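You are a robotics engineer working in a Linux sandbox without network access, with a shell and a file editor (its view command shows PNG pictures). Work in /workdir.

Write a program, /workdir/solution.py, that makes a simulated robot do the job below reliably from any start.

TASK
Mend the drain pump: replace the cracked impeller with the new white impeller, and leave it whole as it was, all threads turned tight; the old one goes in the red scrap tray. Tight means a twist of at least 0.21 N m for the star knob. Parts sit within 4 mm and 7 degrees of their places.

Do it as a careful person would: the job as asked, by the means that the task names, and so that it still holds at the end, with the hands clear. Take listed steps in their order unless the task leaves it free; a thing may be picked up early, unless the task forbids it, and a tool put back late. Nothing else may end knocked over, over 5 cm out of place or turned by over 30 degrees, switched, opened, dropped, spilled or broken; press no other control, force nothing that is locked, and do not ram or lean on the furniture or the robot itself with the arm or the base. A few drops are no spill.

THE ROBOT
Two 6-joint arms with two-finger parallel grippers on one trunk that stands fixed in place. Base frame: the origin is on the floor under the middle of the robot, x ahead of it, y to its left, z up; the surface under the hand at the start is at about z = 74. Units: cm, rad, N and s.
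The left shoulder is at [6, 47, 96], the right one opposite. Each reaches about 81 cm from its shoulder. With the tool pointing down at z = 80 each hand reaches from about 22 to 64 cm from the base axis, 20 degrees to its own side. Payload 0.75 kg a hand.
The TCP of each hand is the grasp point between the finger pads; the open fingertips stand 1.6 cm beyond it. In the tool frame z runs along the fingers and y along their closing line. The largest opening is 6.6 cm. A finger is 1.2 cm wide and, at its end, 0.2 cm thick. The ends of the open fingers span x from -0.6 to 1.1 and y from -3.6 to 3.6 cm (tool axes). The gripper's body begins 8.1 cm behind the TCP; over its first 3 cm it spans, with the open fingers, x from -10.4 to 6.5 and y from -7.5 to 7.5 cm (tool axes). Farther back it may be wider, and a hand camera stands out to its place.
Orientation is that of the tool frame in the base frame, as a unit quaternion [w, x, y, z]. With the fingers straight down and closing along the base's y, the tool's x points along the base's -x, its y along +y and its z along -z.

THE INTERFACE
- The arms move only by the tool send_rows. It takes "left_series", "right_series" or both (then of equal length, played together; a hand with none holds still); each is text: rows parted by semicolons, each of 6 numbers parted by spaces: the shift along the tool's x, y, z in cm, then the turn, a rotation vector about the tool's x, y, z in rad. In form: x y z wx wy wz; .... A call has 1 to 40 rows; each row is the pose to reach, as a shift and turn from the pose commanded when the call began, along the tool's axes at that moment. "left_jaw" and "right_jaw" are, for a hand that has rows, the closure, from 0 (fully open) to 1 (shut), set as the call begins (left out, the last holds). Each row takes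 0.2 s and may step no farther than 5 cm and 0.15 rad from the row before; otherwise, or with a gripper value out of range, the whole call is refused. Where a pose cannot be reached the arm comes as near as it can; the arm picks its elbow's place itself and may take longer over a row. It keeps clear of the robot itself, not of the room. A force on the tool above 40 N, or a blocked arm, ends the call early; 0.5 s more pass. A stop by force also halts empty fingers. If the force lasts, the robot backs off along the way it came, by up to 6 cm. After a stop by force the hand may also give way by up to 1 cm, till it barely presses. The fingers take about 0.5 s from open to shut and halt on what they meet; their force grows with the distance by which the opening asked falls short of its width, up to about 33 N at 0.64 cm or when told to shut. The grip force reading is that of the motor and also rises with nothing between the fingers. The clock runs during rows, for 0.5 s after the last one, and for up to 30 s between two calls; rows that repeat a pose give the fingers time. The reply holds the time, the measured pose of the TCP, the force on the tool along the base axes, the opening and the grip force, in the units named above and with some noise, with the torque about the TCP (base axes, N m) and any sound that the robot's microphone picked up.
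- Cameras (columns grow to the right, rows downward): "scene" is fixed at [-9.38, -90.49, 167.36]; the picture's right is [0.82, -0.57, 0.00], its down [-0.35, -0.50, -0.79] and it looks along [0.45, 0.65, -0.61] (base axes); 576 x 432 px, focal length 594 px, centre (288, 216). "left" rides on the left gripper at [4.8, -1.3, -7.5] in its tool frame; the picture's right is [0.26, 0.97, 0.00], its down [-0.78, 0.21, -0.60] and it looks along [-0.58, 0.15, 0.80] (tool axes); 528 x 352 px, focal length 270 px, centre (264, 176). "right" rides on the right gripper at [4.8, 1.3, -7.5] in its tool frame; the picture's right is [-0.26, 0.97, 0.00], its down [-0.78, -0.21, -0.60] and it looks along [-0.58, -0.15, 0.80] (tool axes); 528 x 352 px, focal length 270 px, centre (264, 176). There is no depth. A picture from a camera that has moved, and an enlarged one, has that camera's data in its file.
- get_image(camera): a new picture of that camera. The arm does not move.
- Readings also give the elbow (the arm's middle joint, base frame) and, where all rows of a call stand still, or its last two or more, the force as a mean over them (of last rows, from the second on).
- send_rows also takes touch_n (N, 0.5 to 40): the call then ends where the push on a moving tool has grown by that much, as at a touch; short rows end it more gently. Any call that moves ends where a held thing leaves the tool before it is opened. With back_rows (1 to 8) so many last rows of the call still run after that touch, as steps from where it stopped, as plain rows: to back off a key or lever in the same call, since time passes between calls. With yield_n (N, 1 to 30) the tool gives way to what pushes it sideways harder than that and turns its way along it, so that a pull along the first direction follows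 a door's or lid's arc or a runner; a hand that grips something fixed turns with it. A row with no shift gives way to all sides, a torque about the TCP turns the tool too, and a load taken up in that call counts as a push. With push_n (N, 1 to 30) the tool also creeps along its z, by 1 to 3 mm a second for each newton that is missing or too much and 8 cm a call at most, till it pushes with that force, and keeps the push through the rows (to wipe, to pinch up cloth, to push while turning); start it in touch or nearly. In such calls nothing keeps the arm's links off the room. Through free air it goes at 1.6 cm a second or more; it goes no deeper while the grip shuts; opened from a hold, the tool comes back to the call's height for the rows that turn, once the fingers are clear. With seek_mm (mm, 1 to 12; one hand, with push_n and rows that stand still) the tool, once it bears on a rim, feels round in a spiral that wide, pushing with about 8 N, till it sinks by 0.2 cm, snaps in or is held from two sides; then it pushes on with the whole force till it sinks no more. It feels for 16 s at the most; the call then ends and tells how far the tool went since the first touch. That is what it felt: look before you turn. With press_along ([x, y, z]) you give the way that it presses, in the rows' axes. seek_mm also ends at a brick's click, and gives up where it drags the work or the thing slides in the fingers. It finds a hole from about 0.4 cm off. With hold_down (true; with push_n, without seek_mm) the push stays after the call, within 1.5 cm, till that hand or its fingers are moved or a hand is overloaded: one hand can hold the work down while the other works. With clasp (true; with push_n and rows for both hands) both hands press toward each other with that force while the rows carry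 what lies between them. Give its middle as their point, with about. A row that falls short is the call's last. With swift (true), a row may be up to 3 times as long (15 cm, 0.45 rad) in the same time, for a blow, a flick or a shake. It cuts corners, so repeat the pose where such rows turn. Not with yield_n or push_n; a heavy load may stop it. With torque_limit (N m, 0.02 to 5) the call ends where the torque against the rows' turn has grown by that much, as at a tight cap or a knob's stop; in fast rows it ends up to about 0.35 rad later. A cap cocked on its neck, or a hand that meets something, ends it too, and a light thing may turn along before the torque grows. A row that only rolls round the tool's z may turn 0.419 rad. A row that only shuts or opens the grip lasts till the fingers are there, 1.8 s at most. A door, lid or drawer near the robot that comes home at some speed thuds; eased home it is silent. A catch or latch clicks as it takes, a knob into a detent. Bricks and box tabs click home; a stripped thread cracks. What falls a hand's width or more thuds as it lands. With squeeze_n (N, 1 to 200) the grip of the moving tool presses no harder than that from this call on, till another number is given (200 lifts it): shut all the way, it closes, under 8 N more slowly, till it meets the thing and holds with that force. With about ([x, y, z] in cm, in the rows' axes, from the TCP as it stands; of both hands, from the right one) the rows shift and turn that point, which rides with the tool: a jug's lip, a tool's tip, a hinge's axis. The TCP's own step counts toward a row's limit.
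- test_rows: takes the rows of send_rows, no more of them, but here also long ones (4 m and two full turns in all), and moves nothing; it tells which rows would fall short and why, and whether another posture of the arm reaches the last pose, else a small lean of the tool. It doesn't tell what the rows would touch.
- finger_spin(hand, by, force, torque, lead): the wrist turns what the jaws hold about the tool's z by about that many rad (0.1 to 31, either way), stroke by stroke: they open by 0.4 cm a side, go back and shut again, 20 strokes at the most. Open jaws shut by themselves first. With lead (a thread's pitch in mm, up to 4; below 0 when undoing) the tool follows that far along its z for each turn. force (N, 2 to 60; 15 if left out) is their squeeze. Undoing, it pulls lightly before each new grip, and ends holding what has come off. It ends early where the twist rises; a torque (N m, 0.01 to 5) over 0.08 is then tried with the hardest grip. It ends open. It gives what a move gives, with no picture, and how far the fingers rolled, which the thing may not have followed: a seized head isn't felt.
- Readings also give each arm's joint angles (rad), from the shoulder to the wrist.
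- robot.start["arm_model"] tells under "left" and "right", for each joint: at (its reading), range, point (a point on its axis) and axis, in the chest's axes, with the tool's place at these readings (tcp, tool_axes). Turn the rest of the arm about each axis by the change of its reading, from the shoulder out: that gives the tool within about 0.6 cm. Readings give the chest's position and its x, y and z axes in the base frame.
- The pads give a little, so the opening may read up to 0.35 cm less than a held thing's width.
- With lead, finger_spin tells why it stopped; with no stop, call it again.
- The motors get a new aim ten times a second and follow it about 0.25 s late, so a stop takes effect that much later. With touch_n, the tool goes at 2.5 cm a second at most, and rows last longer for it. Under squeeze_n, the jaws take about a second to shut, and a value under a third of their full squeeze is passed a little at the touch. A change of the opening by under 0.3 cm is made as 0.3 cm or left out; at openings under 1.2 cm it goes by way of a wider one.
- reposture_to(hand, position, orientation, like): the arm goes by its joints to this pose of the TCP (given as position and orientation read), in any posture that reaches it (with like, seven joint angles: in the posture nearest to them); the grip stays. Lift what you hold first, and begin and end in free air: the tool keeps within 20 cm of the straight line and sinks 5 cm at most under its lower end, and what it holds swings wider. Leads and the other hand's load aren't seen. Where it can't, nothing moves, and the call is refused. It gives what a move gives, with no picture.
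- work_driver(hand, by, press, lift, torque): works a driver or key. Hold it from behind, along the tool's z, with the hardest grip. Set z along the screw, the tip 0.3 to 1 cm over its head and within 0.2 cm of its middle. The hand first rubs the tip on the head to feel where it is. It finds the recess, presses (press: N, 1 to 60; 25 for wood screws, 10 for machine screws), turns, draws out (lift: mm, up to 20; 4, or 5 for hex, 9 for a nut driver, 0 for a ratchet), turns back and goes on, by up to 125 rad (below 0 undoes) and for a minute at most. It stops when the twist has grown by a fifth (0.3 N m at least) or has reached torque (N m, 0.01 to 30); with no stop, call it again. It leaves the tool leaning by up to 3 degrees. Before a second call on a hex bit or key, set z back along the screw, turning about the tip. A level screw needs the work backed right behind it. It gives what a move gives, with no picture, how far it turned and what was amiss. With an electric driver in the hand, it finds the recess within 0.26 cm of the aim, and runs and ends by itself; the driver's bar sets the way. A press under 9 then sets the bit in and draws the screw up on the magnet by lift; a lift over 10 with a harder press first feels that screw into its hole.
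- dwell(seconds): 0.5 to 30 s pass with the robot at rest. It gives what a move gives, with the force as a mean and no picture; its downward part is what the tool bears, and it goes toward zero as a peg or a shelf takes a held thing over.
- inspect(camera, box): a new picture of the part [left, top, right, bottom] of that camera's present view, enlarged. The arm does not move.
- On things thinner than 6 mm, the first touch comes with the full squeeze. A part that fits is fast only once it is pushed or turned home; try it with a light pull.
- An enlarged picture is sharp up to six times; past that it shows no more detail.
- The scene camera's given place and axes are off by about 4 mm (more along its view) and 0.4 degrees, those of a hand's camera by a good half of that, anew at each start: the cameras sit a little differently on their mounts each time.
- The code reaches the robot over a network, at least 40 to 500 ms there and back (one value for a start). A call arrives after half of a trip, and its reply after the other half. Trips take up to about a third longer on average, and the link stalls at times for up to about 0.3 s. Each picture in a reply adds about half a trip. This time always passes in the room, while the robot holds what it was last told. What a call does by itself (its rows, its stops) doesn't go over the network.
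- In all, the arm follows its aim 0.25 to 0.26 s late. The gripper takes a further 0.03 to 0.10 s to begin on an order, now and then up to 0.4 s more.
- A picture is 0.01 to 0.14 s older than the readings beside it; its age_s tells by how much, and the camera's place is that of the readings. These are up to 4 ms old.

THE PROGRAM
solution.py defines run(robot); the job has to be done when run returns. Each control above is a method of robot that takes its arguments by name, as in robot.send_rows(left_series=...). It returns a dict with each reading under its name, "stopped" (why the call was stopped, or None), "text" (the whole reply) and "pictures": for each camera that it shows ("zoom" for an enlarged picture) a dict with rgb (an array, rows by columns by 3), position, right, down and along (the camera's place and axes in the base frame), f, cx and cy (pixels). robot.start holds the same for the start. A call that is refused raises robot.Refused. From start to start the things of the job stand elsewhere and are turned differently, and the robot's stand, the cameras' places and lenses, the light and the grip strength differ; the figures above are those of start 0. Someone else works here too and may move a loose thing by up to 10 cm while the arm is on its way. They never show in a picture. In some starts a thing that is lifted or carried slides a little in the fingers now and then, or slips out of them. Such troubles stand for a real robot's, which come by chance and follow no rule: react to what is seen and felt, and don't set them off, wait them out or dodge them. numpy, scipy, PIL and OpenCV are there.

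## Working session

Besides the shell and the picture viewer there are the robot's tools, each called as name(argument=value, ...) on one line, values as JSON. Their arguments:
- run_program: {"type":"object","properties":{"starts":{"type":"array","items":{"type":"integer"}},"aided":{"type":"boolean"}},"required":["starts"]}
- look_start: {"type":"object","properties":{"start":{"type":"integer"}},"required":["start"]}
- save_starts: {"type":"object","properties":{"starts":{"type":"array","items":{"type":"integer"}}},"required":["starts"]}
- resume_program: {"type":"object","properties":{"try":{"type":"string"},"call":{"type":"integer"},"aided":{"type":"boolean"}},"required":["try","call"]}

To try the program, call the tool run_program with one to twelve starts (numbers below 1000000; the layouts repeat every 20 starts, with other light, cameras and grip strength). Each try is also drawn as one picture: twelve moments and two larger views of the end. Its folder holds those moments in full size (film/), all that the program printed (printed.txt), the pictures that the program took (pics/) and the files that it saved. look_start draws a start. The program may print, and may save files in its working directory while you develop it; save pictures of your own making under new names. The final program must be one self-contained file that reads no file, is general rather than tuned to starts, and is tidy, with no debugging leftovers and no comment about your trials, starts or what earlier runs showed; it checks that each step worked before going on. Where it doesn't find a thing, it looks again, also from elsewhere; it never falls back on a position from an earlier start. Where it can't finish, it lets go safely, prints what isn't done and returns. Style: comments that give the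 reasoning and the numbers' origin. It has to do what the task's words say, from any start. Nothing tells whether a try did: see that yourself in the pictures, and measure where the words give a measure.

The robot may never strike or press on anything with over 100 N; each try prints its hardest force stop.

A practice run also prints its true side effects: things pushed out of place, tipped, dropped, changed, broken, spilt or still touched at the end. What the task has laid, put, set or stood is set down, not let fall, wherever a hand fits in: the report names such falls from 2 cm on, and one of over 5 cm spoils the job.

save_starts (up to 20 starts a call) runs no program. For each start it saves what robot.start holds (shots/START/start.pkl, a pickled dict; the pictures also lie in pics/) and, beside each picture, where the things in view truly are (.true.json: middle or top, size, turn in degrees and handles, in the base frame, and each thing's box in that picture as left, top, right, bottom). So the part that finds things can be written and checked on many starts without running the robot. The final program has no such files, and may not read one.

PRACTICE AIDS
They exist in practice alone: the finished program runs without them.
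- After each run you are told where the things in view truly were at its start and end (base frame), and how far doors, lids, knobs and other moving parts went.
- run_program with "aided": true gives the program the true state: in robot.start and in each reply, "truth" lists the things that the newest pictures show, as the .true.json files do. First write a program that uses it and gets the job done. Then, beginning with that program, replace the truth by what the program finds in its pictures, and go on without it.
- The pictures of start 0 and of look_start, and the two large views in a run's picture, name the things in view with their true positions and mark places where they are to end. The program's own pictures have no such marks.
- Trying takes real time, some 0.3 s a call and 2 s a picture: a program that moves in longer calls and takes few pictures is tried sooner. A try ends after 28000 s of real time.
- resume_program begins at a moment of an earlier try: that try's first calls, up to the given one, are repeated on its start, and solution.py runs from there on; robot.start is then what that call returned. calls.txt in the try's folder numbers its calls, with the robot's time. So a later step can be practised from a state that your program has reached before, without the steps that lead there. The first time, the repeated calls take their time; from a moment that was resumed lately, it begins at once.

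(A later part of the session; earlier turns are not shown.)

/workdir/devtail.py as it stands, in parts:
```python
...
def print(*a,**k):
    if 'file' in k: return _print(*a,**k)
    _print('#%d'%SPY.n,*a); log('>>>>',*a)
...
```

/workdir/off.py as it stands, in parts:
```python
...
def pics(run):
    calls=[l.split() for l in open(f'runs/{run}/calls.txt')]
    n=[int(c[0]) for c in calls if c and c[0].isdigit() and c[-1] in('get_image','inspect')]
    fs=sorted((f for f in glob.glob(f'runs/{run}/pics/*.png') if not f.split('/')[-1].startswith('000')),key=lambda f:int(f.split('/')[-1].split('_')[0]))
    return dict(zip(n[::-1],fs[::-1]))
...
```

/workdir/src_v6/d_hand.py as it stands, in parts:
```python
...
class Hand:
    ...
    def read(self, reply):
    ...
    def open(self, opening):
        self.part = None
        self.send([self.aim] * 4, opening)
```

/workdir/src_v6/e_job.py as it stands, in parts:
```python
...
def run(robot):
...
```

```bash
cd /workdir; cat src/d_hand.py; cat src/c_parts.py
```

```text
# ---------------------------------------------------------------------------
# A hand: where it truly is, and how to get it to a pose in spite of friction.
# ---------------------------------------------------------------------------

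DOWN = np.diag([-1.0, 1.0, -1.0])       # fingers down, closing along the base's y
JOINTS = [0, 1, 3, 4, 5, 6]             # the third of the seven readings is always 0
OPEN = 6.6
# What is learnt from pictures, with its spread before the first: six joint offsets, a shift
# of the base, the camera's seat, and the part of the joint offsets that passes with a move
# (the readings come in steps of 0.0015 rad).
OFFSETS, SHIFT, SEAT, PASSING = slice(0, 6), slice(6, 9), slice(9, 15), slice(15, 21)
PASSING_SPREAD = 0.0009
FIRST_SPREAD = np.r_[0.03, 0.02, 0.02, 0.05, 0.05, 0.06, [0.6] * 3,
                     0.06, 0.04, 0.08, [0.004] * 3, [PASSING_SPREAD] * 6]
# A joint rests short of its command by its sag, plus or minus its friction (rad), and each
# new command misses by some jitter. These are first guesses; every move refines them.
SAG = np.array([0.0, -0.017, -0.008, 0.0, 0.0, 0.0])
FRICTION = np.array([0.004, 0.011, 0.006, 0.001, 0.001, 0.004])
JITTER = np.array([0.0015, 0.002, 0.002, 0.002, 0.003, 0.003])
STIFFNESS = np.array([110, 235, 205, 53, 85, 25]) * 100.0   # N cm per rad, from the force readings
NEAR_X = 24.5   # nearer the robot than this, an upright gripper meets the trunk
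SEEN = 0.5      # a true fit finds 0.6 to 0.9 of an outline, a chance fit under 0.4


def off_trunk(place):
    """The lean that keeps the gripper's body and its camera's view clear of the trunk."""
    return nudge([0, 0, 0, 0, np.clip((NEAR_X - place[0]) / 10, 0, 0.42), 0])


class Setback(Exception):
    """A step went wrong in a way that a fresh look and a new attempt may mend."""


class Hand:
    def __init__(self, robot, side):
        self.robot, self.side = robot, side
        model, chest = robot.start["arm_model"][side], robot.start["chest position"]
        self.zero = np.array(model["at"])[JOINTS]
        self.pivots = np.array(model["point"])[JOINTS] + chest
        self.axes = unit(np.array(model["axis"])[JOINTS])
        self.rest = pose(np.add(model["tcp"], chest),
                         Rotation.from_matrix(np.array(model["tool_axes"]).T).as_matrix())
        self.shoulder = self.pivots[1]
        self.errors, self.doubt = np.zeros(21), np.diag(FIRST_SPREAD ** 2)
        self.things = {}
        self.lag = np.c_[SAG, FRICTION]
        self.lag_doubt = np.array([np.diag([0.005, friction / 3]) ** 2 for friction in FRICTION])
        self.joints, self.pushing, self.heard = self.zero, False, ""
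        self.part = self.hold = None    # what it holds, and that thing's pose in the camera's frame
        self.gripped = OPEN
        self.read(robot.start)
        self.aim = self.forward(self.joints)
        # The camera sits a little off its given place; the fingers in its picture tell by how much.
        view, fingers = View(robot.start["pictures"][side]), finger_edges(self.gap)
        given = inverse(view.given) @ self.aim
        fits = [view.fit(fingers, shifted(given, shift + [0, 0, depth]), [0.25, 0.25, 0.4] + [0.003] * 3,
                         widths=(8, 5, 3, 2, 1, 1), prior=given)
                for shift in square(np.linspace(-0.4, 0.4, 5)) for depth in (-0.9, 0, 0.9)]
        self.seat = max(fits, key=lambda fit: fit.share).where

    # -- kinematics

    def chain(self, joints):
        """The tool's pose for these joint angles, and its Jacobian in the base's axes."""
        moved, axes, pivots = np.eye(4), [], []
        for axis, pivot, angle in zip(self.axes, self.pivots, joints - self.zero):
            axes.append(moved[:3, :3] @ axis)
            pivots.append(carry(moved, pivot))
            rotation = turn(axis * angle)
            moved = moved @ pose(pivot - rotation @ pivot, rotation)
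        tool = moved @ self.rest
        return tool, np.c_[np.cross(axes, tool[:3, 3] - pivots), axes].T

    def forward(self, joints):
        return self.chain(joints)[0]

    def tool(self, errors=None):
        """Where the tool truly is, as far as the pictures have told."""
        errors = self.errors if errors is None else errors
        return shifted(self.forward(self.joints + errors[OFFSETS] + errors[PASSING]), errors[SHIFT])

    def tool_in_camera(self, errors=None):
        return self.seat @ nudge((self.errors if errors is None else errors)[SEAT])

    def camera(self, errors=None):
        return self.tool(errors) @ inverse(self.tool_in_camera(errors))

    def backward(self, goal):
        """The joint angles for a pose, elbow up."""
        joints = self.joints
        for _ in range(60):
            tool, jacobian = self.chain(joints)
            miss = np.r_[goal[:3, 3] - tool[:3, 3], turn_vector(goal[:3, :3] @ tool[:3, :3].T)]
            step = np.linalg.solve(jacobian, miss)
            joints = joints + step * min(1, 0.3 / (np.abs(step).max() + 1e-9))
            joints[2] = max(joints[2], 0.3)     # the elbow is straight at 0.2
            joints[4] = max(joints[4], 0.1)     # and the wrist at 0
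            if np.abs(step).max() < 1e-5:
                break
        return joints

    def joints_for(self, goal):
        """The readings at which the tool truly has this pose."""
        joints = self.backward(shifted(goal, -self.errors[SHIFT])) - self.errors[OFFSETS] - self.errors[PASSING]
        joints[5] = np.clip(wrap(joints[5]), -3.0, 3.0)
        return joints

    def reaches(self, goal):
        """Whether the arm takes this pose well inside its joints' ranges, its wrist bent, and
        with 2 cm to spare to the robot's trunk."""
        joints = self.joints_for(goal)
        miss = as_six(inverse(self.forward(joints + self.errors[OFFSETS])) @ shifted(goal, -self.errors[SHIFT]))
        if norm(miss) > 0.3 or joints[2] < 0.5 or abs(joints[3]) > 1.6 or not 0.35 < joints[4] < 2.05:
            return False
        aims = [self.forward(between) for between in np.linspace(self.joints, joints, 20)]
        rows = self.rows_to(aims + [shifted(aims[-1], [-2, 0, 0])])
        for before, row in zip(rows[:, 3:], rows[1:, 3:]):
            if norm(row - before) > np.pi:      # past half a turn a rotation vector flips over
                row -= 2 * np.pi * unit(row)
        return "fall short" not in self.robot.test_rows(**self.series(rows))["text"]

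    def bearing(self, place):
        return np.arctan2(*(place - self.shoulder)[1::-1])

    def lean_needed(self, place):
        """The least lean at which the tool reaches this place. The wrist is 20 cm behind the
        TCP; of the 60.6 cm to the wrist 58 are used, as the joints jitter near full stretch."""
        offset = place - self.shoulder - self.errors[SHIFT]
        leans = np.arange(0, 1.2, 0.005)
        stretch = np.hypot(norm(offset[:2]) - 20 * np.sin(leans), offset[2] + 20 * np.cos(leans))
        return leans[np.argmax(stretch <= max(58, stretch.min()))]

    def pointing(self, place, yaw=None, lean=0.0):
        """A tool pose with the fingers down, leaning away from the shoulder by `lean` or as
        much more as it takes. Without a yaw they close across the line to the shoulder."""
        place = np.asarray(place, float)
        bearing = self.bearing(place)
        lean = max(lean, self.lean_needed(place))
        tip = turn(lean * np.array([np.sin(bearing), -np.cos(bearing), 0]))
        return pose(place, tip @ turn([0, 0, bearing if yaw is None else yaw]) @ DOWN)

    def facing(self, place, distance, twist=0.0, lean=0.0):
        """A tool pose that shows this place from that distance, above the fingers in the picture."""
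        spot = carry(inverse(self.seat), [0, -0.3 * distance, distance])
        goal = self.pointing(place + distance * UP)
        for _ in range(4):
            goal = self.pointing(place - goal[:3, :3] @ spot, self.bearing(place) + twist, lean) @ off_trunk(place)
        return goal

    # -- readings and pictures

    def read(self, reply):
        joints = np.array(reply[self.side + "_joint angles"])[JOINTS]
        moved = np.abs(joints - self.joints)
        keep, fresh = np.ones(len(self.errors)), np.zeros(len(self.errors))
        keep[PASSING] = np.exp(-np.minimum(moved / 0.02, 2))
        fresh[PASSING] = (1 - keep[PASSING] ** 2) * PASSING_SPREAD ** 2
        fresh[OFFSETS] = 0.002 ** 2 * moved[:5].sum()       # the links bend with the posture
        self.errors = self.errors * keep
        self.doubt = self.doubt * np.outer(keep, keep) + np.diag(fresh)
        self.joints, self.reply = joints, reply
        self.gap = reply[self.side + "_finger_gap"]
        self.force = np.array(reply[self.side + "_force"])
        self.twist = reply[self.side + "_moment"][2]
        self.heard += "".join(line for line in reply["text"].splitlines() if line.startswith("heard"))

    def look(self):
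        view = View(self.robot.get_image(camera=self.side)["pictures"][self.side])
        return view.without([carry(self.tool_in_camera(), corners) for corners in finger_solids(self.gap)])

    def note(self, name, where, spread):
        """Puts a thing into the filter, or puts it there anew, with six standard deviations."""
        if name in self.things:
            slot = self.things[name][1]
        else:
            slot = slice(len(self.errors), len(self.errors) + 6)
            self.errors, self.doubt = np.pad(self.errors, (0, 6)), np.pad(self.doubt, (0, 6))
        self.things[name] = where, slot
        self.errors[slot] = self.doubt[slot] = self.doubt[:, slot] = 0
        self.loosen(name, spread)

    def loosen(self, name, spread):
        """The thing may have moved by this much."""
        slot = self.things[name][1]
        self.doubt[slot, slot] += np.diag(np.square(spread))

    def where(self, name, errors=None):
        start, slot = self.things[name]
        return start @ nudge((self.errors if errors is None else errors)[slot])

    def expect(self, name):
        """Where a thing should appear, how that hangs on the filter's errors, and how far off
        it may be. The shapes are right to about 0.2 mm and 0.1 degrees, so it is never less."""
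        def seen(errors):
            return inverse(self.camera(errors)) @ self.where(name, errors)
        where, slopes = seen(self.errors), np.zeros((6, len(self.errors)))
        for index in np.r_[:21, self.things[name][1]]:
            errors = self.errors.copy()
            errors[index] += 1e-5
            slopes[:, index] = as_six(inverse(where) @ seen(errors)) / 1e-5
        return where, slopes, slopes @ self.doubt @ slopes.T + variance([0.02] * 3 + [0.002] * 3)

    def observe(self, view, name, shape, others=(), drift=0.6):
        """Finds a noted thing near where it should appear, and makes one Kalman step on it.
        It may have been shoved by about `drift` cm. Tells whether it was there."""
        where, _, spread = self.expect(name)
        loose = spread + variance([drift, drift, 0, 0, 0, drift / 8])
        thing, swing = self.where(name), min(int(25 * np.sqrt(loose[5, 5]) - 1), 5)
        postures = [pose(axes=turn([0, 0, 0.1 * step]) @ thing[:3, :3]) for step in range(-swing, swing + 1)]
        radius = min(2 * np.sqrt(loose[0, 0] + loose[1, 1]), 4)
        starts = view.search(shape, self.camera(), thing[:3, 3], radius, postures, others, 2)
        fit = max((view.fit(shape, start, loose, others, prior=where) for start in starts + [where]),
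                  key=Fit.merit)
        if fit.share < SEEN or fit.count < 40:
            return False
        off = as_six(inverse(where) @ fit.where)
        if off @ fit.weight(spread) @ off > 30:     # too far off for the arm to be the cause
            self.loosen(name, np.abs(off) * [1, 1, 0, 0, 0, 1])
        where, slopes, spread = self.expect(name)
        fit = view.fit(shape, fit.where, spread, others, (1.5, 1, 1), where)
        gain = self.doubt @ slopes.T
        self.errors = self.errors + gain @ np.linalg.solve(spread, as_six(inverse(where) @ fit.where))
        doubt = self.doubt - gain @ fit.weight(spread) @ gain.T
        self.doubt = (doubt + doubt.T) / 2      # or rounding errors build up
        return True

    def load(self):
        """What it holds, as something that hides things in a picture."""
        return [] if self.part is None else [(self.part.shape, self.hold)]

    def held(self):
        return self.camera() @ self.hold

    def has_lost(self):
        return self.part is not None and self.gap < self.gripped - 0.9

    def bringing(self, where):
        """The tool pose at which the held thing has this pose."""
        return where @ inverse(self.hold) @ self.tool_in_camera()

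    # -- moving

    def rows_to(self, aims):
        return np.round([as_six(inverse(self.aim) @ aim) for aim in aims], 5)

    def series(self, rows):
        return {self.side + "_series": ";".join(" ".join(f"{x:.5f}" for x in row) for row in rows)}

    def send(self, aims, jaw=None, **options):
        """Plays a list of commanded poses. Tells whether the torque limit ended them."""
        rows = self.rows_to(aims)
        if jaw is not None:
            options[self.side + "_jaw"] = float(np.clip(1 - jaw / OPEN, 0, 1))
        self.read(self.robot.send_rows(**self.series(rows), **options))
        self.aim = self.aim @ nudge(rows[-1])
        stopped = self.reply["stopped"]
        if stopped or "out of reach" in self.reply["text"]:
            self.resync()
        if self.has_lost():
            raise Setback(f"the {self.part.name} slipped out of the fingers")
        if stopped and not ("torque_limit" in options and "torque" in stopped):
            raise Setback(stopped)
        return bool(stopped)

    def resync(self):
        """Makes the commanded pose known again: only reposture_to takes an absolute one."""
        self.aim, self.pushing = self.forward(self.joints + self.lag_at(self.joints)[0]), False
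        x, y, z, w = Rotation.from_matrix(self.aim[:3, :3]).as_quat().tolist()
        try:
            self.read(self.robot.reposture_to(hand=self.side, position=self.aim[:3, 3].tolist(),
                                              orientation=[w, x, y, z]))
        except self.robot.Refused:
            self.aim = self.forward(self.joints)

    def move(self, goal, jaw=None, speed=4.0, push=None):
        """One straight move, `speed` cm a row at most. Each joint's command leads it by its
        friction from the first row on, and drops back at the end so that it doesn't creep.
        With `push` (N, base axes) the move ends in touch, bearing on the work with that force."""
        start, end = self.joints, self.joints_for(goal)
        side = np.clip((end - start) / 0.003, -1, 1)
        sag, friction = self.lag_at(end)
        begin = self.backward(self.aim) if self.pushing else start + sag + side * friction
        finish = end + sag + side * friction
        if push is not None:
            finish += push @ self.chain(end)[1][:3] / STIFFNESS
        free, self.pushing = push is None and not self.pushing, np.any(push)
        first, last = self.forward(begin), self.forward(finish)
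        turning = max(norm(self.chain(begin + share * (finish - begin))[1][3:] @ (finish - begin))
                      for share in (0, 0.5, 1))
        count = int(1.5 * max(norm(last[:3, 3] - first[:3, 3]) / speed, turning / 0.13)) + 1
        aims = [first]
        for share in np.arange(1, count + 1) / count:
            share = share ** 2 * (3 - 2 * share)
            aims.append(pose(first[:3, 3] + share * (last[:3, 3] - first[:3, 3]),
                             self.forward(begin + share * (finish - begin))[:3, :3]))
        aims += [last] * 3 + [self.forward(finish - side * friction)]
        for index in range(0, len(aims), 40):
            self.send(aims[index:index + 40], jaw)
        swing = np.abs(end - start)[1:3].sum()
        self.lag_doubt[:, 0, 0] += (0.008 * swing * FRICTION / FRICTION.max()) ** 2 + 0.0005 ** 2
        if free:
            self.learn_lag(side, end - self.joints)

    def lag_at(self, joints):
        """Sag and friction; the shoulder's grow with the reach, and are noted as at 44 cm."""
        reach = norm((carry(self.forward(joints), [0, 0, -12]) - self.shoulder)[:2])
        return self.lag.T * [1, reach / 44, 1, 1, 1, 1]

    def learn_lag(self, side, miss):
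        """One Kalman step per joint on its sag and its friction."""
        for joint in range(6):
            slope, doubt = np.array([1, side[joint]]), self.lag_doubt[joint]
            # A joint that had no way to go tells little: it may rest anywhere in its friction.
            noise = JITTER[joint] ** 2 + ((1 - abs(side[joint])) * FRICTION[joint]) ** 2
            gain = doubt @ slope / (slope @ doubt @ slope + noise)
            self.lag[joint] += gain * np.clip(miss[joint], -0.02, 0.02)
            self.lag_doubt[joint] = doubt - np.outer(gain, slope @ doubt) + np.diag([0, FRICTION[joint] / 15]) ** 2

    def settle(self, goal, within=0.1, tries=4, **options):
        """Moves until the tool is within so many cm (and a tenth as many rad) of the goal."""
        for _ in range(tries):
            self.move(goal, **options)
            miss = as_six(inverse(self.tool()) @ goal)
            if norm(miss[:3]) < within and norm(miss[3:]) < within / 10:
                return

    def roll(self, angle, jaw=None, wait=0, step=0.4, **options):
        """Gives the jaws `wait` rows, then rolls the tool about its own axis."""
        count = int(np.ceil(abs(angle) / step))
        rolled = [self.aim @ standing([0, 0, 0], angle * (row + 1) / count) for row in range(count)]
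        return self.send([self.aim] * wait + rolled + rolled[-1:] * 2, jaw, **options)

    def shut(self, part, squeeze=None, width=None):
        """Grips a part. The pads give, so the opening reads up to 0.35 cm under its width."""
        self.send([self.aim] * 6, 0, squeeze_n=squeeze or part.squeeze)
        self.gripped = self.gap
        if not -0.45 < self.gap - (width or part.width) < 0.2:
            raise Setback(f"the fingers stand {self.gap} cm apart at the {part.name}")

    def open(self, opening):
        self.part = None
        self.send([self.aim] * 4, opening)


# ---------------------------------------------------------------------------
# The fingers and the parts. All sizes were measured in pictures.
# ---------------------------------------------------------------------------

def finger_edges(gap):
    """The outline of the two finger blades, in the tool frame."""
    marks = []
    for side in (-1, 1):
        y = gap / 2
        marks.append(line([1.585, side * (y + 1.753), -2.0], [0.842, side * (y + 0.243), 1.58]))
        marks.append(line([0.842, side * y, 1.58], [-0.115, side * y, 1.58],
                          [-1.755, side * (y + 0.449), -3.0]))
    return Shape([], marks)


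def finger_solids(gap):
    """The corners of each finger's blade and knuckle, in the tool frame."""
    blade = [[0.84, 0, 1.58], [-0.115, 0, 1.58], [-2.5, 0.65, -5.0], [0.0, 5.0, -5.0],
             [2.2, 3.0, -5.0], [0.84, 0.24, 1.58]]
    knuckle = [[2.6, 0.5, -4.6], [2.95, 2.4, -4.85], [2.9, 2.8, -5.6], [0.0, 5.0, -5.5],
               [-2.5, 0.65, -5.5], [2.6, 0.5, -5.8]]
    return [(np.array(piece) + [0, gap / 2, 0]) * [1, side, 1] for side in (-1, 1) for piece in (blade, knuckle)]


def gripper_points(gap):
    """Points on the gripper's face and along its fingers, and the berth that each one needs."""
    face = square(np.linspace(-1, 1, 11)) * [8.45, 7.5, 0] + [-1.95, 0, -8.1]
    fingers = [[x, side * (gap / 2 + y), 1.6 - up] for up in (0, 1.5, 3, 5) for side in (-1, 1)
               for x in (-0.2 - 0.33 * up, 0.9 + 0.21 * up) for y in (0, 0.25 + 0.42 * up)]
    return np.vstack([face, fingers]), np.r_[np.full(len(face), 1.5), np.zeros(len(fingers))]


# The pump's frame lies on the table under the shaft, x away from the outlet, y along the
# studs. Each loose part's frame lies in the middle of its underside.
STUD_Y, FLANGE_Z, EAR_Z = 5.7, 5.3, 5.95


def flange(z):
    """The flange's outline: a disc with two round-cornered arms for the studs."""
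    half = np.vstack([arc(3.71, -1.285, 1.285, count=15), arc(0.7, 0, np.pi / 2, 0.33, 6.04),
                      arc(0.7, np.pi / 2, np.pi, -0.33, 6.04)])
    return loop(np.c_[np.vstack([half, -half]), np.full(2 * len(half), z)])


def star(z):
    """The knob's outline: six lobes, one of them on its x axis."""
    angles = np.radians([0, 7, 13, 21, 30, 39, 47, 53])
    radii = np.tile([1.58, 1.56, 1.40, 1.25, 1.21, 1.25, 1.40, 1.56], 6)
    angles = (angles + np.arange(6)[:, None] * np.pi / 3).ravel()
    return loop(np.c_[radii * np.cos(angles), radii * np.sin(angles), np.full(48, z)])


def bar_edge(x, z):
    """One edge of one of the guard's five bars."""
    y = np.sqrt(2.22 ** 2 - x ** 2)
    return line([x, -y, z], [x, y, z])


MOTOR = Shape([block(-5.78, 5.78, -7.48, 7.48, 0, 0.58, "h"),           # plate
               block(-2.17, 5.0, -3.23, 3.23, 0.6, 3.7, "ls"),          # core
               block(-4.55, -2.17, -2.1, 2.1, 0.9, 3.75, "h"),          # coil
               drum(3.71, 4.5, FLANGE_Z, show="s"), block(-0.9, 0.9, -6.5, 6.5, 4.5, FLANGE_Z, ""),
               drum(0.3, FLANGE_Z, 6.89, y=-STUD_Y, show="hs"),
               drum(0.3, FLANGE_Z, 6.89, y=STUD_Y, show="hs")],
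              [flange(4.5), flange(FLANGE_Z), loop(ring(2.93, FLANGE_Z)), loop(ring(2.75, 5.8))])
HOUSING_SHAPE = Shape([drum(3.41, 0, 3.38), drum(3.41, 3.38, 3.9, top_radius=3.11, show="hs"),
                       drum(1.4, 3.9, 6.6), block(-0.98, 0.98, -6.7, 6.7, 0.05, 0.62),
                       placed(drum(1.0, 3.0, 6.22), pose([0, 0, 1.98], turn([0, -np.pi / 2, 0])))],
                      [loop(ring(1.06, 6.6)), loop(ring(0.38, 0.62, y=-STUD_Y)),
                       loop(ring(0.38, 0.62, y=STUD_Y))])
KNOB_STEM = Shape([drum(0.88, 0, 1.8), drum(0.8, 1.8, 3.87, show="s"), drum(1.3, 3.89, 5.06, show="")])
KNOB_SHAPE = KNOB_STEM + Shape([drum(0.36, 3.89, 5.06, x, y, show="s") for x, y, _ in ring(1.22, 0, count=6)],
                               [star(3.87), star(5.08), loop(ring(0.33, 0))])
GUARD_SHAPE = Shape([drum(2.555, 0, 2.9, bore=drum(2.22, 0, 2.65))], [loop(ring(2.22, 0)), loop(ring(2.22, 2.9))]
                    + [bar_edge(0.8 * bar + side, z) for bar in range(-2, 3)
                       for side in (-0.23, 0.23) for z in (2.65, 2.9)])
IMPELLER_SHAPE = Shape([drum(1.905, 0, 0.3), drum(0.675, 0.3, 1.9)]
                       + [placed(block(0.675, 1.89, -0.145, 0.145, 0.3, 1.69),
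                                 standing([0, 0, 0], vane * np.pi / 2)) for vane in range(4)])


@dataclass(eq=False)
class Part:
    name: str
    shape: Shape
    period: float       # the turn after which it looks the same
    seat: np.ndarray    # its pose on the pump
    grip: float         # the TCP's height over its underside
    width: float        # across that grip
    opening: float      # of the jaws on the way to it
    squeeze: float
    room: tuple         # half the length and breadth that it and the fingers need on the table
    entry: float = 0    # how far over the seat it meets the stud, shaft or ring that guides it
    rest: float = 0     # how far over the seat it then stays until it is pressed or turned
    hue: tuple = (0, np.inf)    # the range of blue over red
    skin: tuple = ()    # radius and height of circles on it that have this hue
    lies: tuple = ()    # how it may lie after a fall, by its convex hull: the tilt, the spin about
    #                     its own axis, and the height and width at which it can then be gripped

    def postures(self, tilt, spin):
        """Its poses all round when it lies like that on the origin."""
        axes = turn([0, tilt, 0]) @ turn([0, 0, spin])
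        corners = self.shape.corners() @ axes.T
        middle = np.r_[(corners.min(0) + corners.max(0))[:2] / 2 * (tilt > 0), corners[:, 2].min()]
        period = 2 * np.pi if 0 < tilt < np.pi else self.period
        return [standing([0, 0, 0], yaw) @ pose(-middle, axes) for yaw in np.arange(0, period - 0.01, np.pi / 12)]

    def has_its_hue(self, view, where):
        """True also if none of its skin shows."""
        points = np.vstack([np.zeros((0, 3))] + [ring(*circle, count=16) for circle in self.skin])
        colours = view.colours(carry(where, points[~self.shape.hides(inverse(where)[:3, 3], points)]))
        return len(colours) < 3 or self.hue[0] < np.median(colours[:, 2] / (colours[:, 0] + 1)) < self.hue[1]


# Blue over red is 0.4 to 0.75 on brass and the old impeller, 0.9 to 1 on white, over 1.2 on the guard.
BROWN, WHITE, BLUE = (0, 0.84), (0.8, 1.2), (1.05, np.inf)
PUMP = Part("pump", MOTOR, 2 * np.pi, pose(), grip=11.2, width=2.8, opening=4.6, squeeze=200, room=(6.3, 8))
KNOBS = [Part(name, KNOB_SHAPE, np.pi / 3, pose([0, y, EAR_Z]), grip=5.15, width=3.16, opening=4.2,
              squeeze=15, room=(4, 4), entry=1.05, rest=0.6, hue=BROWN, skin=((0.89, 0.6), (0.89, 1.2)),
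              lies=((1.43, np.pi / 6, 4.47, 3.16), (np.pi, 0, 1.0, 1.76)))
         for name, y in (("first knob", -STUD_Y), ("second knob", STUD_Y))]
HOUSING = Part("housing", HOUSING_SHAPE, 2 * np.pi, pose([0, 0, FLANGE_Z]), grip=5.9, width=2.8, opening=4.6,
               squeeze=25, room=(7, 7.5), entry=1.7, hue=WHITE, skin=((2.3, 3.91), (3.42, 2.0)),
               lies=((np.pi, 0, 5.7, 2.8), *((tilt, side * spin, 5.7, 2.8) for side in (-1, 1)
                                             for tilt, spin in ((2.22, 2.23), (2.13, 0.72), (1.57, 0.3)))))
GUARD = Part("lint guard", GUARD_SHAPE, np.pi, pose([0, 0, FLANGE_Z]), grip=2.6, width=5.1, opening=6.6,
             squeeze=12, room=(4.5, 5.5), entry=0.5, hue=BLUE, skin=((2.56, 1.5), (2.4, 2.91), (2.4, -0.01)),
             lies=((np.pi, 0, 1.0, 5.1), *((np.pi / 2, spin, 1.6, 5.1) for spin in np.arange(0, 3, np.pi / 6))))
OLD, NEW = (Part(name, IMPELLER_SHAPE, np.pi / 2, pose([0, 0, 5.6]), grip=2.05, width=3.8, opening=5.0,
                 squeeze=200, room=(4, 4), entry=1.4, rest=0.2, hue=hue,
                 skin=((0.3, 1.91), (0.68, 1.2), (1.3, -0.01)),
                 lies=((1.89, np.pi / 4, 0.4, 3.8), (np.pi, 0, 0.4, 3.8),
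                       *((tilt, spin, 0.4, 3.8) for tilt in (0.45, np.pi / 2) for spin in (0, 0.5, 1))))
            for name, hue in (("cracked impeller", BROWN), ("white impeller", WHITE)))
PARTS = (PUMP, *KNOBS, HOUSING, GUARD, OLD, NEW)
```

```bash
cd /workdir; ls runs/066_start62 | head -50; ls runs/066_start62/pics | tail -120 | tr '\n' ' '; grep -n -E "^(57[6-9]|63[3-9]|64[0-9]|65[01]|68[0-6])\b" runs/066_start62/calls.txt | cut -c1-330
```

```text
calls.txt
ck_1.pkl
ck_10.pkl
ck_11.pkl
ck_11_1.pkl
ck_11_2.pkl
ck_11_3.pkl
ck_11_4.pkl
ck_11_5.pkl
ck_11_6.pkl
ck_11_7.pkl
ck_11_8.pkl
ck_2.pkl
ck_3.pkl
ck_4.pkl
ck_5.pkl
ck_6.pkl
ck_7.pkl
ck_8.pkl
ck_9.pkl
d0005_spotpump.jpg
d0007_spotpump.jpg
d0009_pump.jpg
d0011_pump.jpg
d0013_pump.jpg
d0015_pump.jpg
d0019_pump.jpg
d0023_pump.jpg
d0033_pump.jpg
d0035_pump.jpg
d0037_pump.jpg
d0039_pump.jpg
d0041_pump.jpg
d0045_firstknob.jpg
d0048_firstknob.jpg
d0055_firstknob.jpg
d0061_firstknob.jpg
d0068_firstknob.jpg
d0075_firstknob.jpg
d0081_firstknob.jpg
d0087_firstknob.jpg
d0094_firstknob.jpg
d0100_firstknob.jpg
d0106_firstknob.jpg
d0113_firstknob.jpg
d0120_pump.jpg
d0131_firstknob.jpg
d0136_secondknob.jpg
d0140_secondknob.jpg
d0147_secondknob.jpg
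802_right.json 802_right.png 804_right.json 804_right.png 806_right.json 806_right.png 808_right.json 808_right.png 810_right.json 810_right.png 812_right.json 812_right.png 814_right.json 814_right.png 816_right.json 816_right.png 818_right.json 818_right.png 820_right.json 820_right.png 822_right.json 822_right.png 825_right.json 825_right.png 827_right.json 827_right.png 829_right.json 829_right.png 831_right.json 831_right.png 833_right.json 833_right.png 835_right.json 835_right.png 837_right.json 837_right.png 839_right.json 839_right.png 845_right.json 845_right.png 847_right.json 847_right.png 849_right.json 849_right.png 851_right.json 851_right.png 853_right.json 853_right.png 855_right.json 855_right.png 857_right.json 857_right.png 860_right.json 860_right.png 863_right.json 863_right.png 866_right.json 866_right.png 868_right.json 868_right.png 870_right.json 870_right.png 872_right.json 872_right.png 874_right.json 874_right.png 876_right.json 876_right.png 878_right.json 878_right.png 880_right.json 880_right.png 882_right.json 882_right.png 884_right.json 884_right.png 886_right.json 886_right.png 889_right.json 889_right.png 896_right.json 896_right.png 899_right.json 899_right.png 901_right.json 901_right.png 903_right.json 903_right.png 905_right.json 905_right.png 907_right.json 907_right.png 909_right.json 909_right.png 911_right.json 911_right.png 913_right.json 913_right.png 915_right.json 915_right.png 917_right.json 917_right.png 919_right.json 919_right.png 921_right.json 921_right.png 923_right.json 923_right.png 925_right.json 925_right.png 927_right.json 927_right.png 929_right.json 929_right.png 931_right.json 931_right.png 934_right.json 934_right.png 936_right.json 936_right.png 576:576 1457.0 s send_rows
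577:577 1457.3 s get_image
578:578 1460.3 s send_rows
579:579 1461.3 s reposture_to
633:633 1609.3 s send_rows
634:634 1609.6 s get_image
635:635 1610.3 s test_rows
636:636 1610.7 s test_rows
637:637 1610.9 s test_rows
638:638 1615.8 s send_rows
639:639 1624.6 s send_rows
640:640 1626.3 s send_rows
641:641 1629.2 s send_rows
642:642 1629.5 s get_image
643:643 1638.7 s send_rows
644:644 1640.2 s send_rows
645:645 1641.2 s reposture_to
646:646 1642.3 s reposture_to
647:647 1643.9 s send_rows
648:648 1644.9 s reposture_to
649:649 1648.9 s send_rows
650:650 1656.1 s send_rows
651:651 1657.1 s reposture_to
680:680 1734.1 s send_rows
681:681 1734.4 s get_image
682:682 1734.9 s test_rows
683:683 1735.2 s test_rows
684:684 1739.8 s send_rows
685:685 1744.0 s send_rows
686:686 1745.0 s reposture_to
```

```bash
cd /workdir; cat off.py; cat mk.sh; cat mont.py; ls
```

```text
# offline replay of pictures with a checkpoint's state
__name__='m'
exec(open('/workdir/o1.py').read()); _src=open('/workdir/dev.py').read(); exec(_src[_src.index('def overlay'):_src.index('def shiftsearch')])
import time
BYNAME={p.name:p for p in PARTS}
class Upk(pickle.Unpickler):
    def persistent_load(s,i): return None if i=='robot' else BYNAME[i]
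def restore(path):
    n,d,hs=Upk(open(path,'rb')).load(); job=Job.__new__(Job); job.__dict__.update(d)
    for k,h in hs.items():
        H=Hand.__new__(Hand); H.__dict__.update(h); setattr(job,k,H)
    return job
def pics(run):
    calls=[l.split() for l in open(f'runs/{run}/calls.txt')]
    n=[int(c[0]) for c in calls if c and c[0].isdigit() and c[-1] in('get_image','inspect')]
    fs=sorted((f for f in glob.glob(f'runs/{run}/pics/*.png') if not f.split('/')[-1].startswith('000')),key=lambda f:int(f.split('/')[-1].split('_')[0]))
    return dict(zip(n[::-1],fs[::-1]))
def at(job,run,n,gap=6.6):
    f=pics(run)[n]; H=job.left if 'left' in f else job.right; r=fake(run); v=View(loadpic(f))
    mount=inverse(H.forward(np.array(r.start[H.side+'_joint angles'])[JOINTS]))@View(r.start['pictures'][H.side]).given
    H.joints=np.array(r.start[H.side+'_joint angles'])[JOINTS]
    H.joints=H.backward(v.given@inverse(mount)); H.gap=gap; v=v.without([carry(H.tool_in_camera(),c) for c in finger_solids(gap)])
    return H,v
def ps(M): return None if M is None else '%s y%.1f t%.1f'%(M[:3,3],np.degrees(yaw_of(M)),np.degrees(tilt_of(M)))
#!/bin/bash
# mk.sh 'args of devrun' [extra.py] : builds a development solution.py
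cd /workdir; (cat src/[a-e]_*.py devtail.py $2; [ -z "$2" ] && echo "def run(robot): devrun(robot,$1)") > solution.py; python3 -m py_compile solution.py
import sys
from PIL import Image, ImageDraw
out=sys.argv[1]; cols=int(sys.argv[2]); fs=sys.argv[3:]
ims=[Image.open(f).convert('RGB') for f in fs]
w=max(i.width for i in ims); h=max(i.height for i in ims)
rows=(len(ims)+cols-1)//cols
W=Image.new('RGB',(w*cols,h*rows))
for j,i in enumerate(ims):
    ImageDraw.Draw(i).text((3,3),fs[j].split('/')[-1],fill=(255,255,0))
    W.paste(i,((j%cols)*w,(j//cols)*h))
W.save(out)
G.pkl
G2.pkl
G3.pkl
__pycache__
base0.py
base5.py
dev.py
devtail.py
devtail_old.py
ed.py
exp1.py
exp10.py
exp11.py
exp12.py
exp13.py
exp14.py
exp15.py
exp2.py
exp3.py
exp4.py
exp5.py
exp6.py
exp7.py
exp8.py
exp9.py
fits.pkl
g1.py
g2.py
g3.py
g4.py
g5.py
g6.py
g7.py
h1.py
k1.py
k2.py
k3.py
k4.py
m0.png
m1.png
mk.sh
mont.py
o0.txt
o1.py
o1.txt
off.py
old_d_hand.py
pics
q1.py
runs
s1.py
s2.py
s3.py
sh.py
shots
solution.py
src
src_v1
src_v2
src_v3
src_v4
src_v5
src_v6
start0
t1.py
t10.py
t11.py
t12.py
t13.py
t14.py
t15.py
t2.py
t3.py
t4.py
t5.py
t6.py
t7.py
t8.py
t9.py
top.py
vt.py
ways0.pkl
ways1.pkl
x1.py
x2.py
xdrop.py
xprobe.py
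```

```bash
cd /workdir; export OMP_NUM_THREADS=1 OPENBLAS_NUM_THREADS=1; ls runs/066_start62/d05[7-9]* runs/066_start62/d06* | tr '\n' ' '; python3 - <<'E'
exec(open('off.py').read())
P=pics('066_start62')
fs=[P[n] for n in (577,588,590,592,594,618,623,627,630,634,642,681)]
print(fs)
import subprocess
subprocess.run(['python3','mont.py','m0.png','3']+fs)
E
```

```text
runs/066_start62/d0572_secondknob.jpg runs/066_start62/d0588_spotsecondknob.jpg runs/066_start62/d0590_spotsecondknob.jpg runs/066_start62/d0592_spotsecondknob.jpg runs/066_start62/d0594_spotsecondknob.jpg runs/066_start62/d0596_spotsecondknob.jpg runs/066_start62/d0598_spotsecondknob.jpg runs/066_start62/d0600_spotsecondknob.jpg runs/066_start62/d0602_spotsecondknob.jpg runs/066_start62/d0604_spotsecondknob.jpg runs/066_start62/d0606_spotsecondknob.jpg runs/066_start62/d0608_spotsecondknob.jpg runs/066_start62/d0610_spotsecondknob.jpg runs/066_start62/d0612_spotsecondknob.jpg runs/066_start62/d0614_spotsecondknob.jpg runs/066_start62/d0616_spotsecondknob.jpg runs/066_start62/d0618_spotsecondknob.jpg runs/066_start62/d0623_spotsecondknob.jpg runs/066_start62/d0627_secondknob.jpg runs/066_start62/d0630_secondknob.jpg runs/066_start62/d0659_spotsecondknob.jpg runs/066_start62/d0661_spotsecondknob.jpg runs/066_start62/d0666_spotsecondknob.jpg runs/066_start62/d0674_secondknob.jpg runs/066_start62/d0678_secondknob.jpg runs/066_start62/d0694_spotsecondknob.jpg runs/066_start62/d0696_spotsecondknob.jpg runs/066_start62/d0698_spotsecondknob.jpg ['runs/066_start62/pics/638_right.png', 'runs/066_start62/pics/649_right.png', 'runs/066_start62/pics/651_right.png', 'runs/066_start62/pics/653_right.png', 'runs/066_start62/pics/655_right.png', 'runs/066_start62/pics/680_right.png', 'runs/066_start62/pics/685_right.png',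 'runs/066_start62/pics/689_right.png', 'runs/066_start62/pics/692_right.png', 'runs/066_start62/pics/697_right.png', 'runs/066_start62/pics/705_right.png', 'runs/066_start62/pics/745_right.png']
```

View /workdir/m0.png

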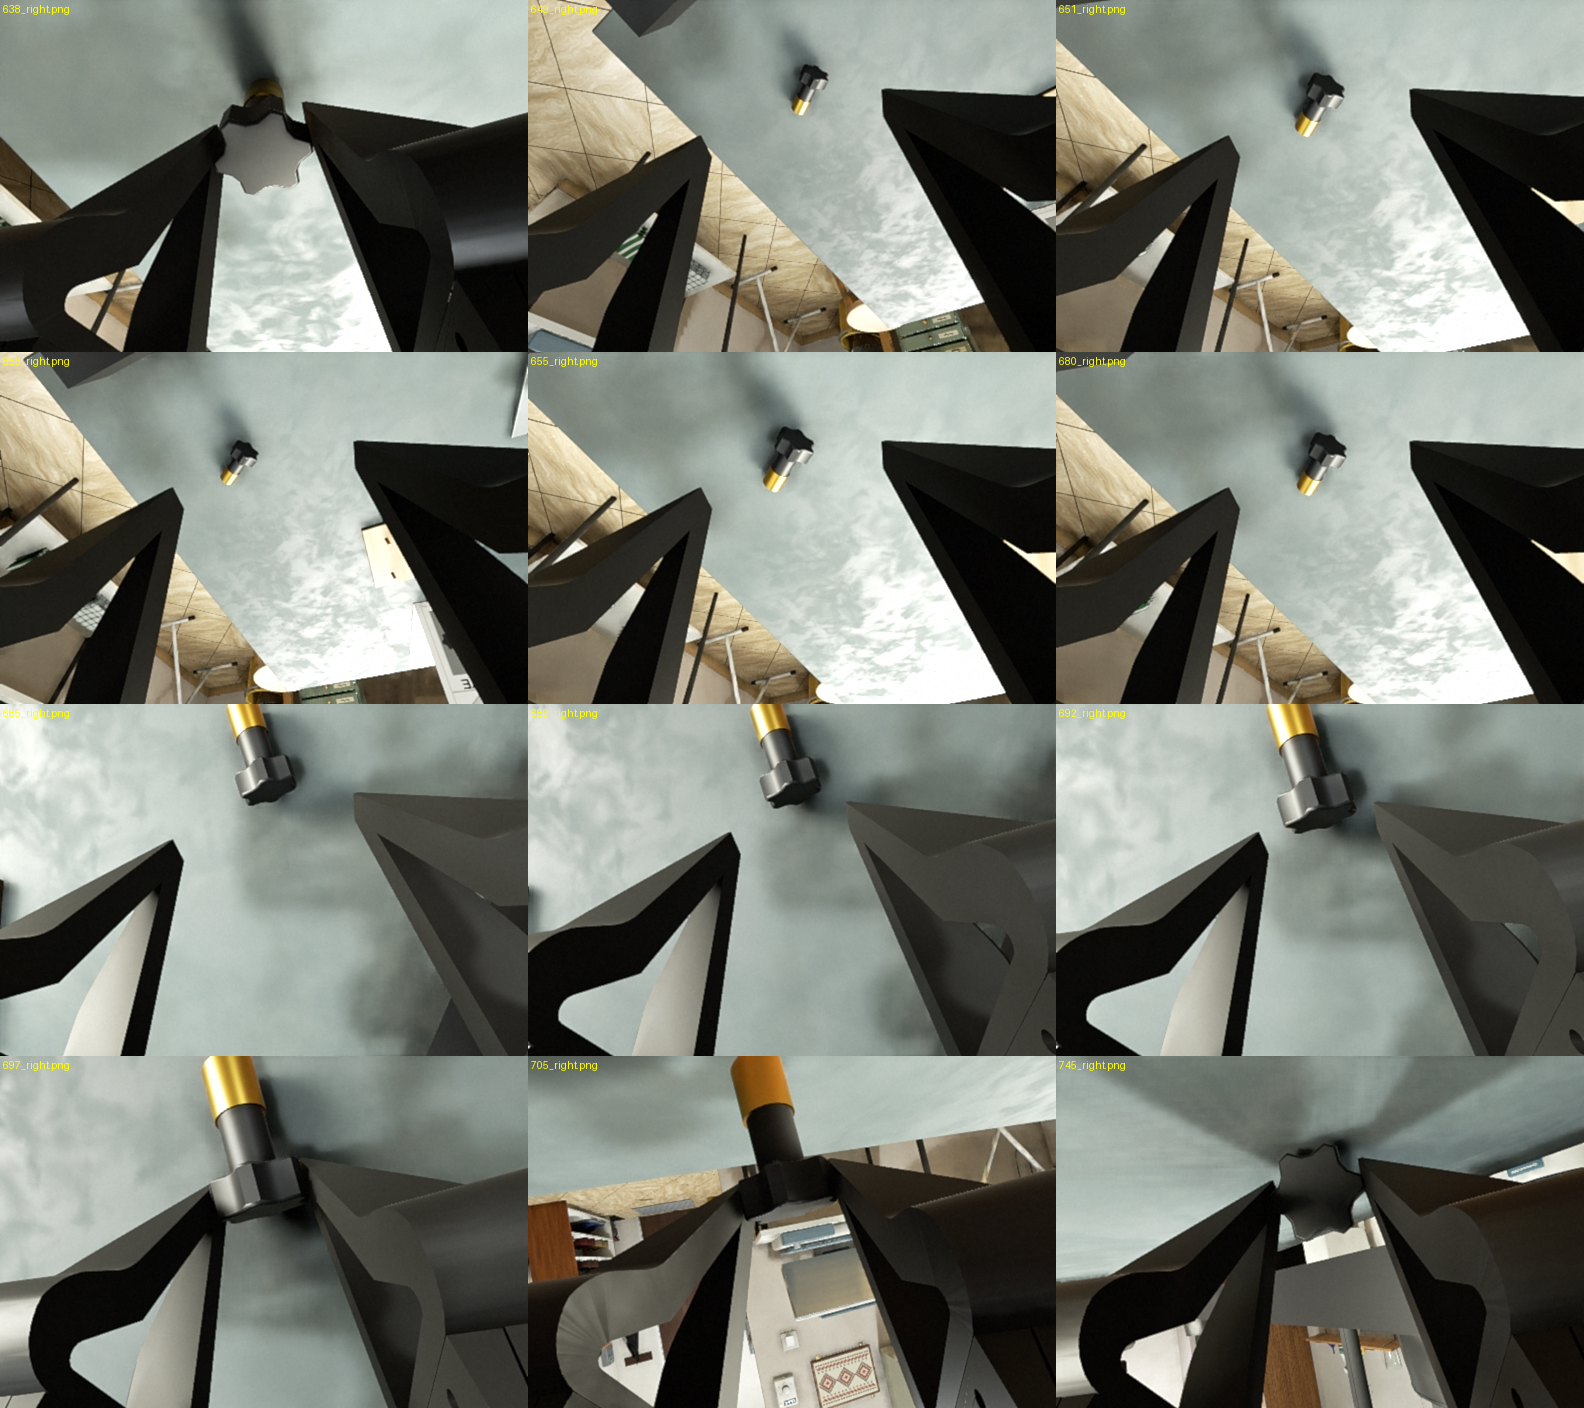

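```bash
cd /workdir; for f in runs/0[4-6]*/log.txt; do n=$(grep -c "held thing left" $f); [ $n -gt 0 ] && { echo "$f $n"; grep -A3 "held thing left" $f | grep -E "held thing left|^     at" | cut -c1-170; }; done 2>/dev/null | tail -120; ls runs | wc -l
```

```text
runs/048_start26/log.txt 1
   !!#432 send_rows {} stopped in row 8 (right hand): the held thing left the tool; the commanded pose is now the measured one
     at put_on:1564 > lower_onto_pump:1509 > travel:1119 > move:824 > send:786
runs/051_start3/log.txt 1
   !!#583 send_rows {} stopped in row 11 (right hand): the held thing left the tool; the commanded pose is now the measured one
     at fit_housing:1606 > put_on:1592 > lower_onto_pump:1535 > travel:1134 > move:827 > send:789
runs/052_start5/log.txt 1
   !!#434 send_rows {} stopped in row 6 (right hand): the held thing left the tool; the commanded pose is now the measured one
runs/053_start5/log.txt 1
   !!#458 send_rows {} stopped in row 8 (right hand): the held thing left the tool; the commanded pose is now the measured one
runs/058_start35/log.txt 1
   !!#234 send_rows {} heard: thud|stopped in row 12 (right hand): the held thing left the tool; the commanded pose is now the measured one
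     at take_off:1447 > set_down:1272 > travel:1152 > move:833 > send:795
runs/058_start45/log.txt 2
   !!#217 send_rows {} stopped in row 6 (right hand): the held thing left the tool; the commanded pose is now the measured one
     at take_off:1446 > move:833 > send:795
   !!#511 send_rows {} heard: thud|stopped in row 13 (right hand): the held thing left the tool; the commanded pose is now the measured one
     at screw_on:1636 > lower_onto_pump:1553 > travel:1153 > move:833 > send:795
runs/064_start46/log.txt 1
   !!#478 send_rows {} stopped in row 11 (right hand): the held thing left the tool; the commanded pose is now the measured one
     at screw_on:1661 > lower_onto_pump:1578 > travel:1166 > move:847 > send:809
runs/064_start51/log.txt 1
   !!#127 send_rows {} heard: thud|stopped in row 19 (right hand): the held thing left the tool; the commanded pose is now the measured one
     at take_off:1472 > set_down:1295 > travel:1168 > move:847 > send:809
runs/064_start57/log.txt 1
   !!#594 send_rows {} stopped in row 9 (right hand): the held thing left the tool; the commanded pose is now the measured one
     at screw_on:1661 > lower_onto_pump:1578 > travel:1166 > move:847 > send:809
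runs/066_start62/log.txt 3
   !!#578 send_rows {} stopped in row 8 (right hand): the held thing left the tool; the commanded pose is now the measured one
     at screw_on:1688 > lower_onto_pump:1605 > travel:1175 > move:847 > send:809
   !!#650 send_rows {} heard: thud, thud|stopped in row 29 (right hand): the held thing left the tool; the commanded pose is now the measured one
     at recover:1757 > layby:1156 > bare_place:1143 > travel:1178 > move:847 > send:809
   !!#685 send_rows {} heard: thud, thud|stopped in row 17 (right hand): the held thing left the tool; the commanded pose is now the measured one
     at screw_on:1687 > fetch:1281 > set_down:1315 > travel:1177 > move:847 > send:809
runs/066_start63/log.txt 1
   !!#210 send_rows {} stopped in row 7 (right hand): the held thing left the tool; the commanded pose is now the measured one
     at take_off:1492 > set_down:1315 > travel:1175 > move:847 > send:809
runs/066_start64/log.txt 1
   !!#212 send_rows {} heard: thud|stopped in row 36 (right hand): the held thing left the tool; the commanded pose is now the measured one
     at take_off:1492 > set_down:1315 > travel:1177 > move:847 > send:809
133
```

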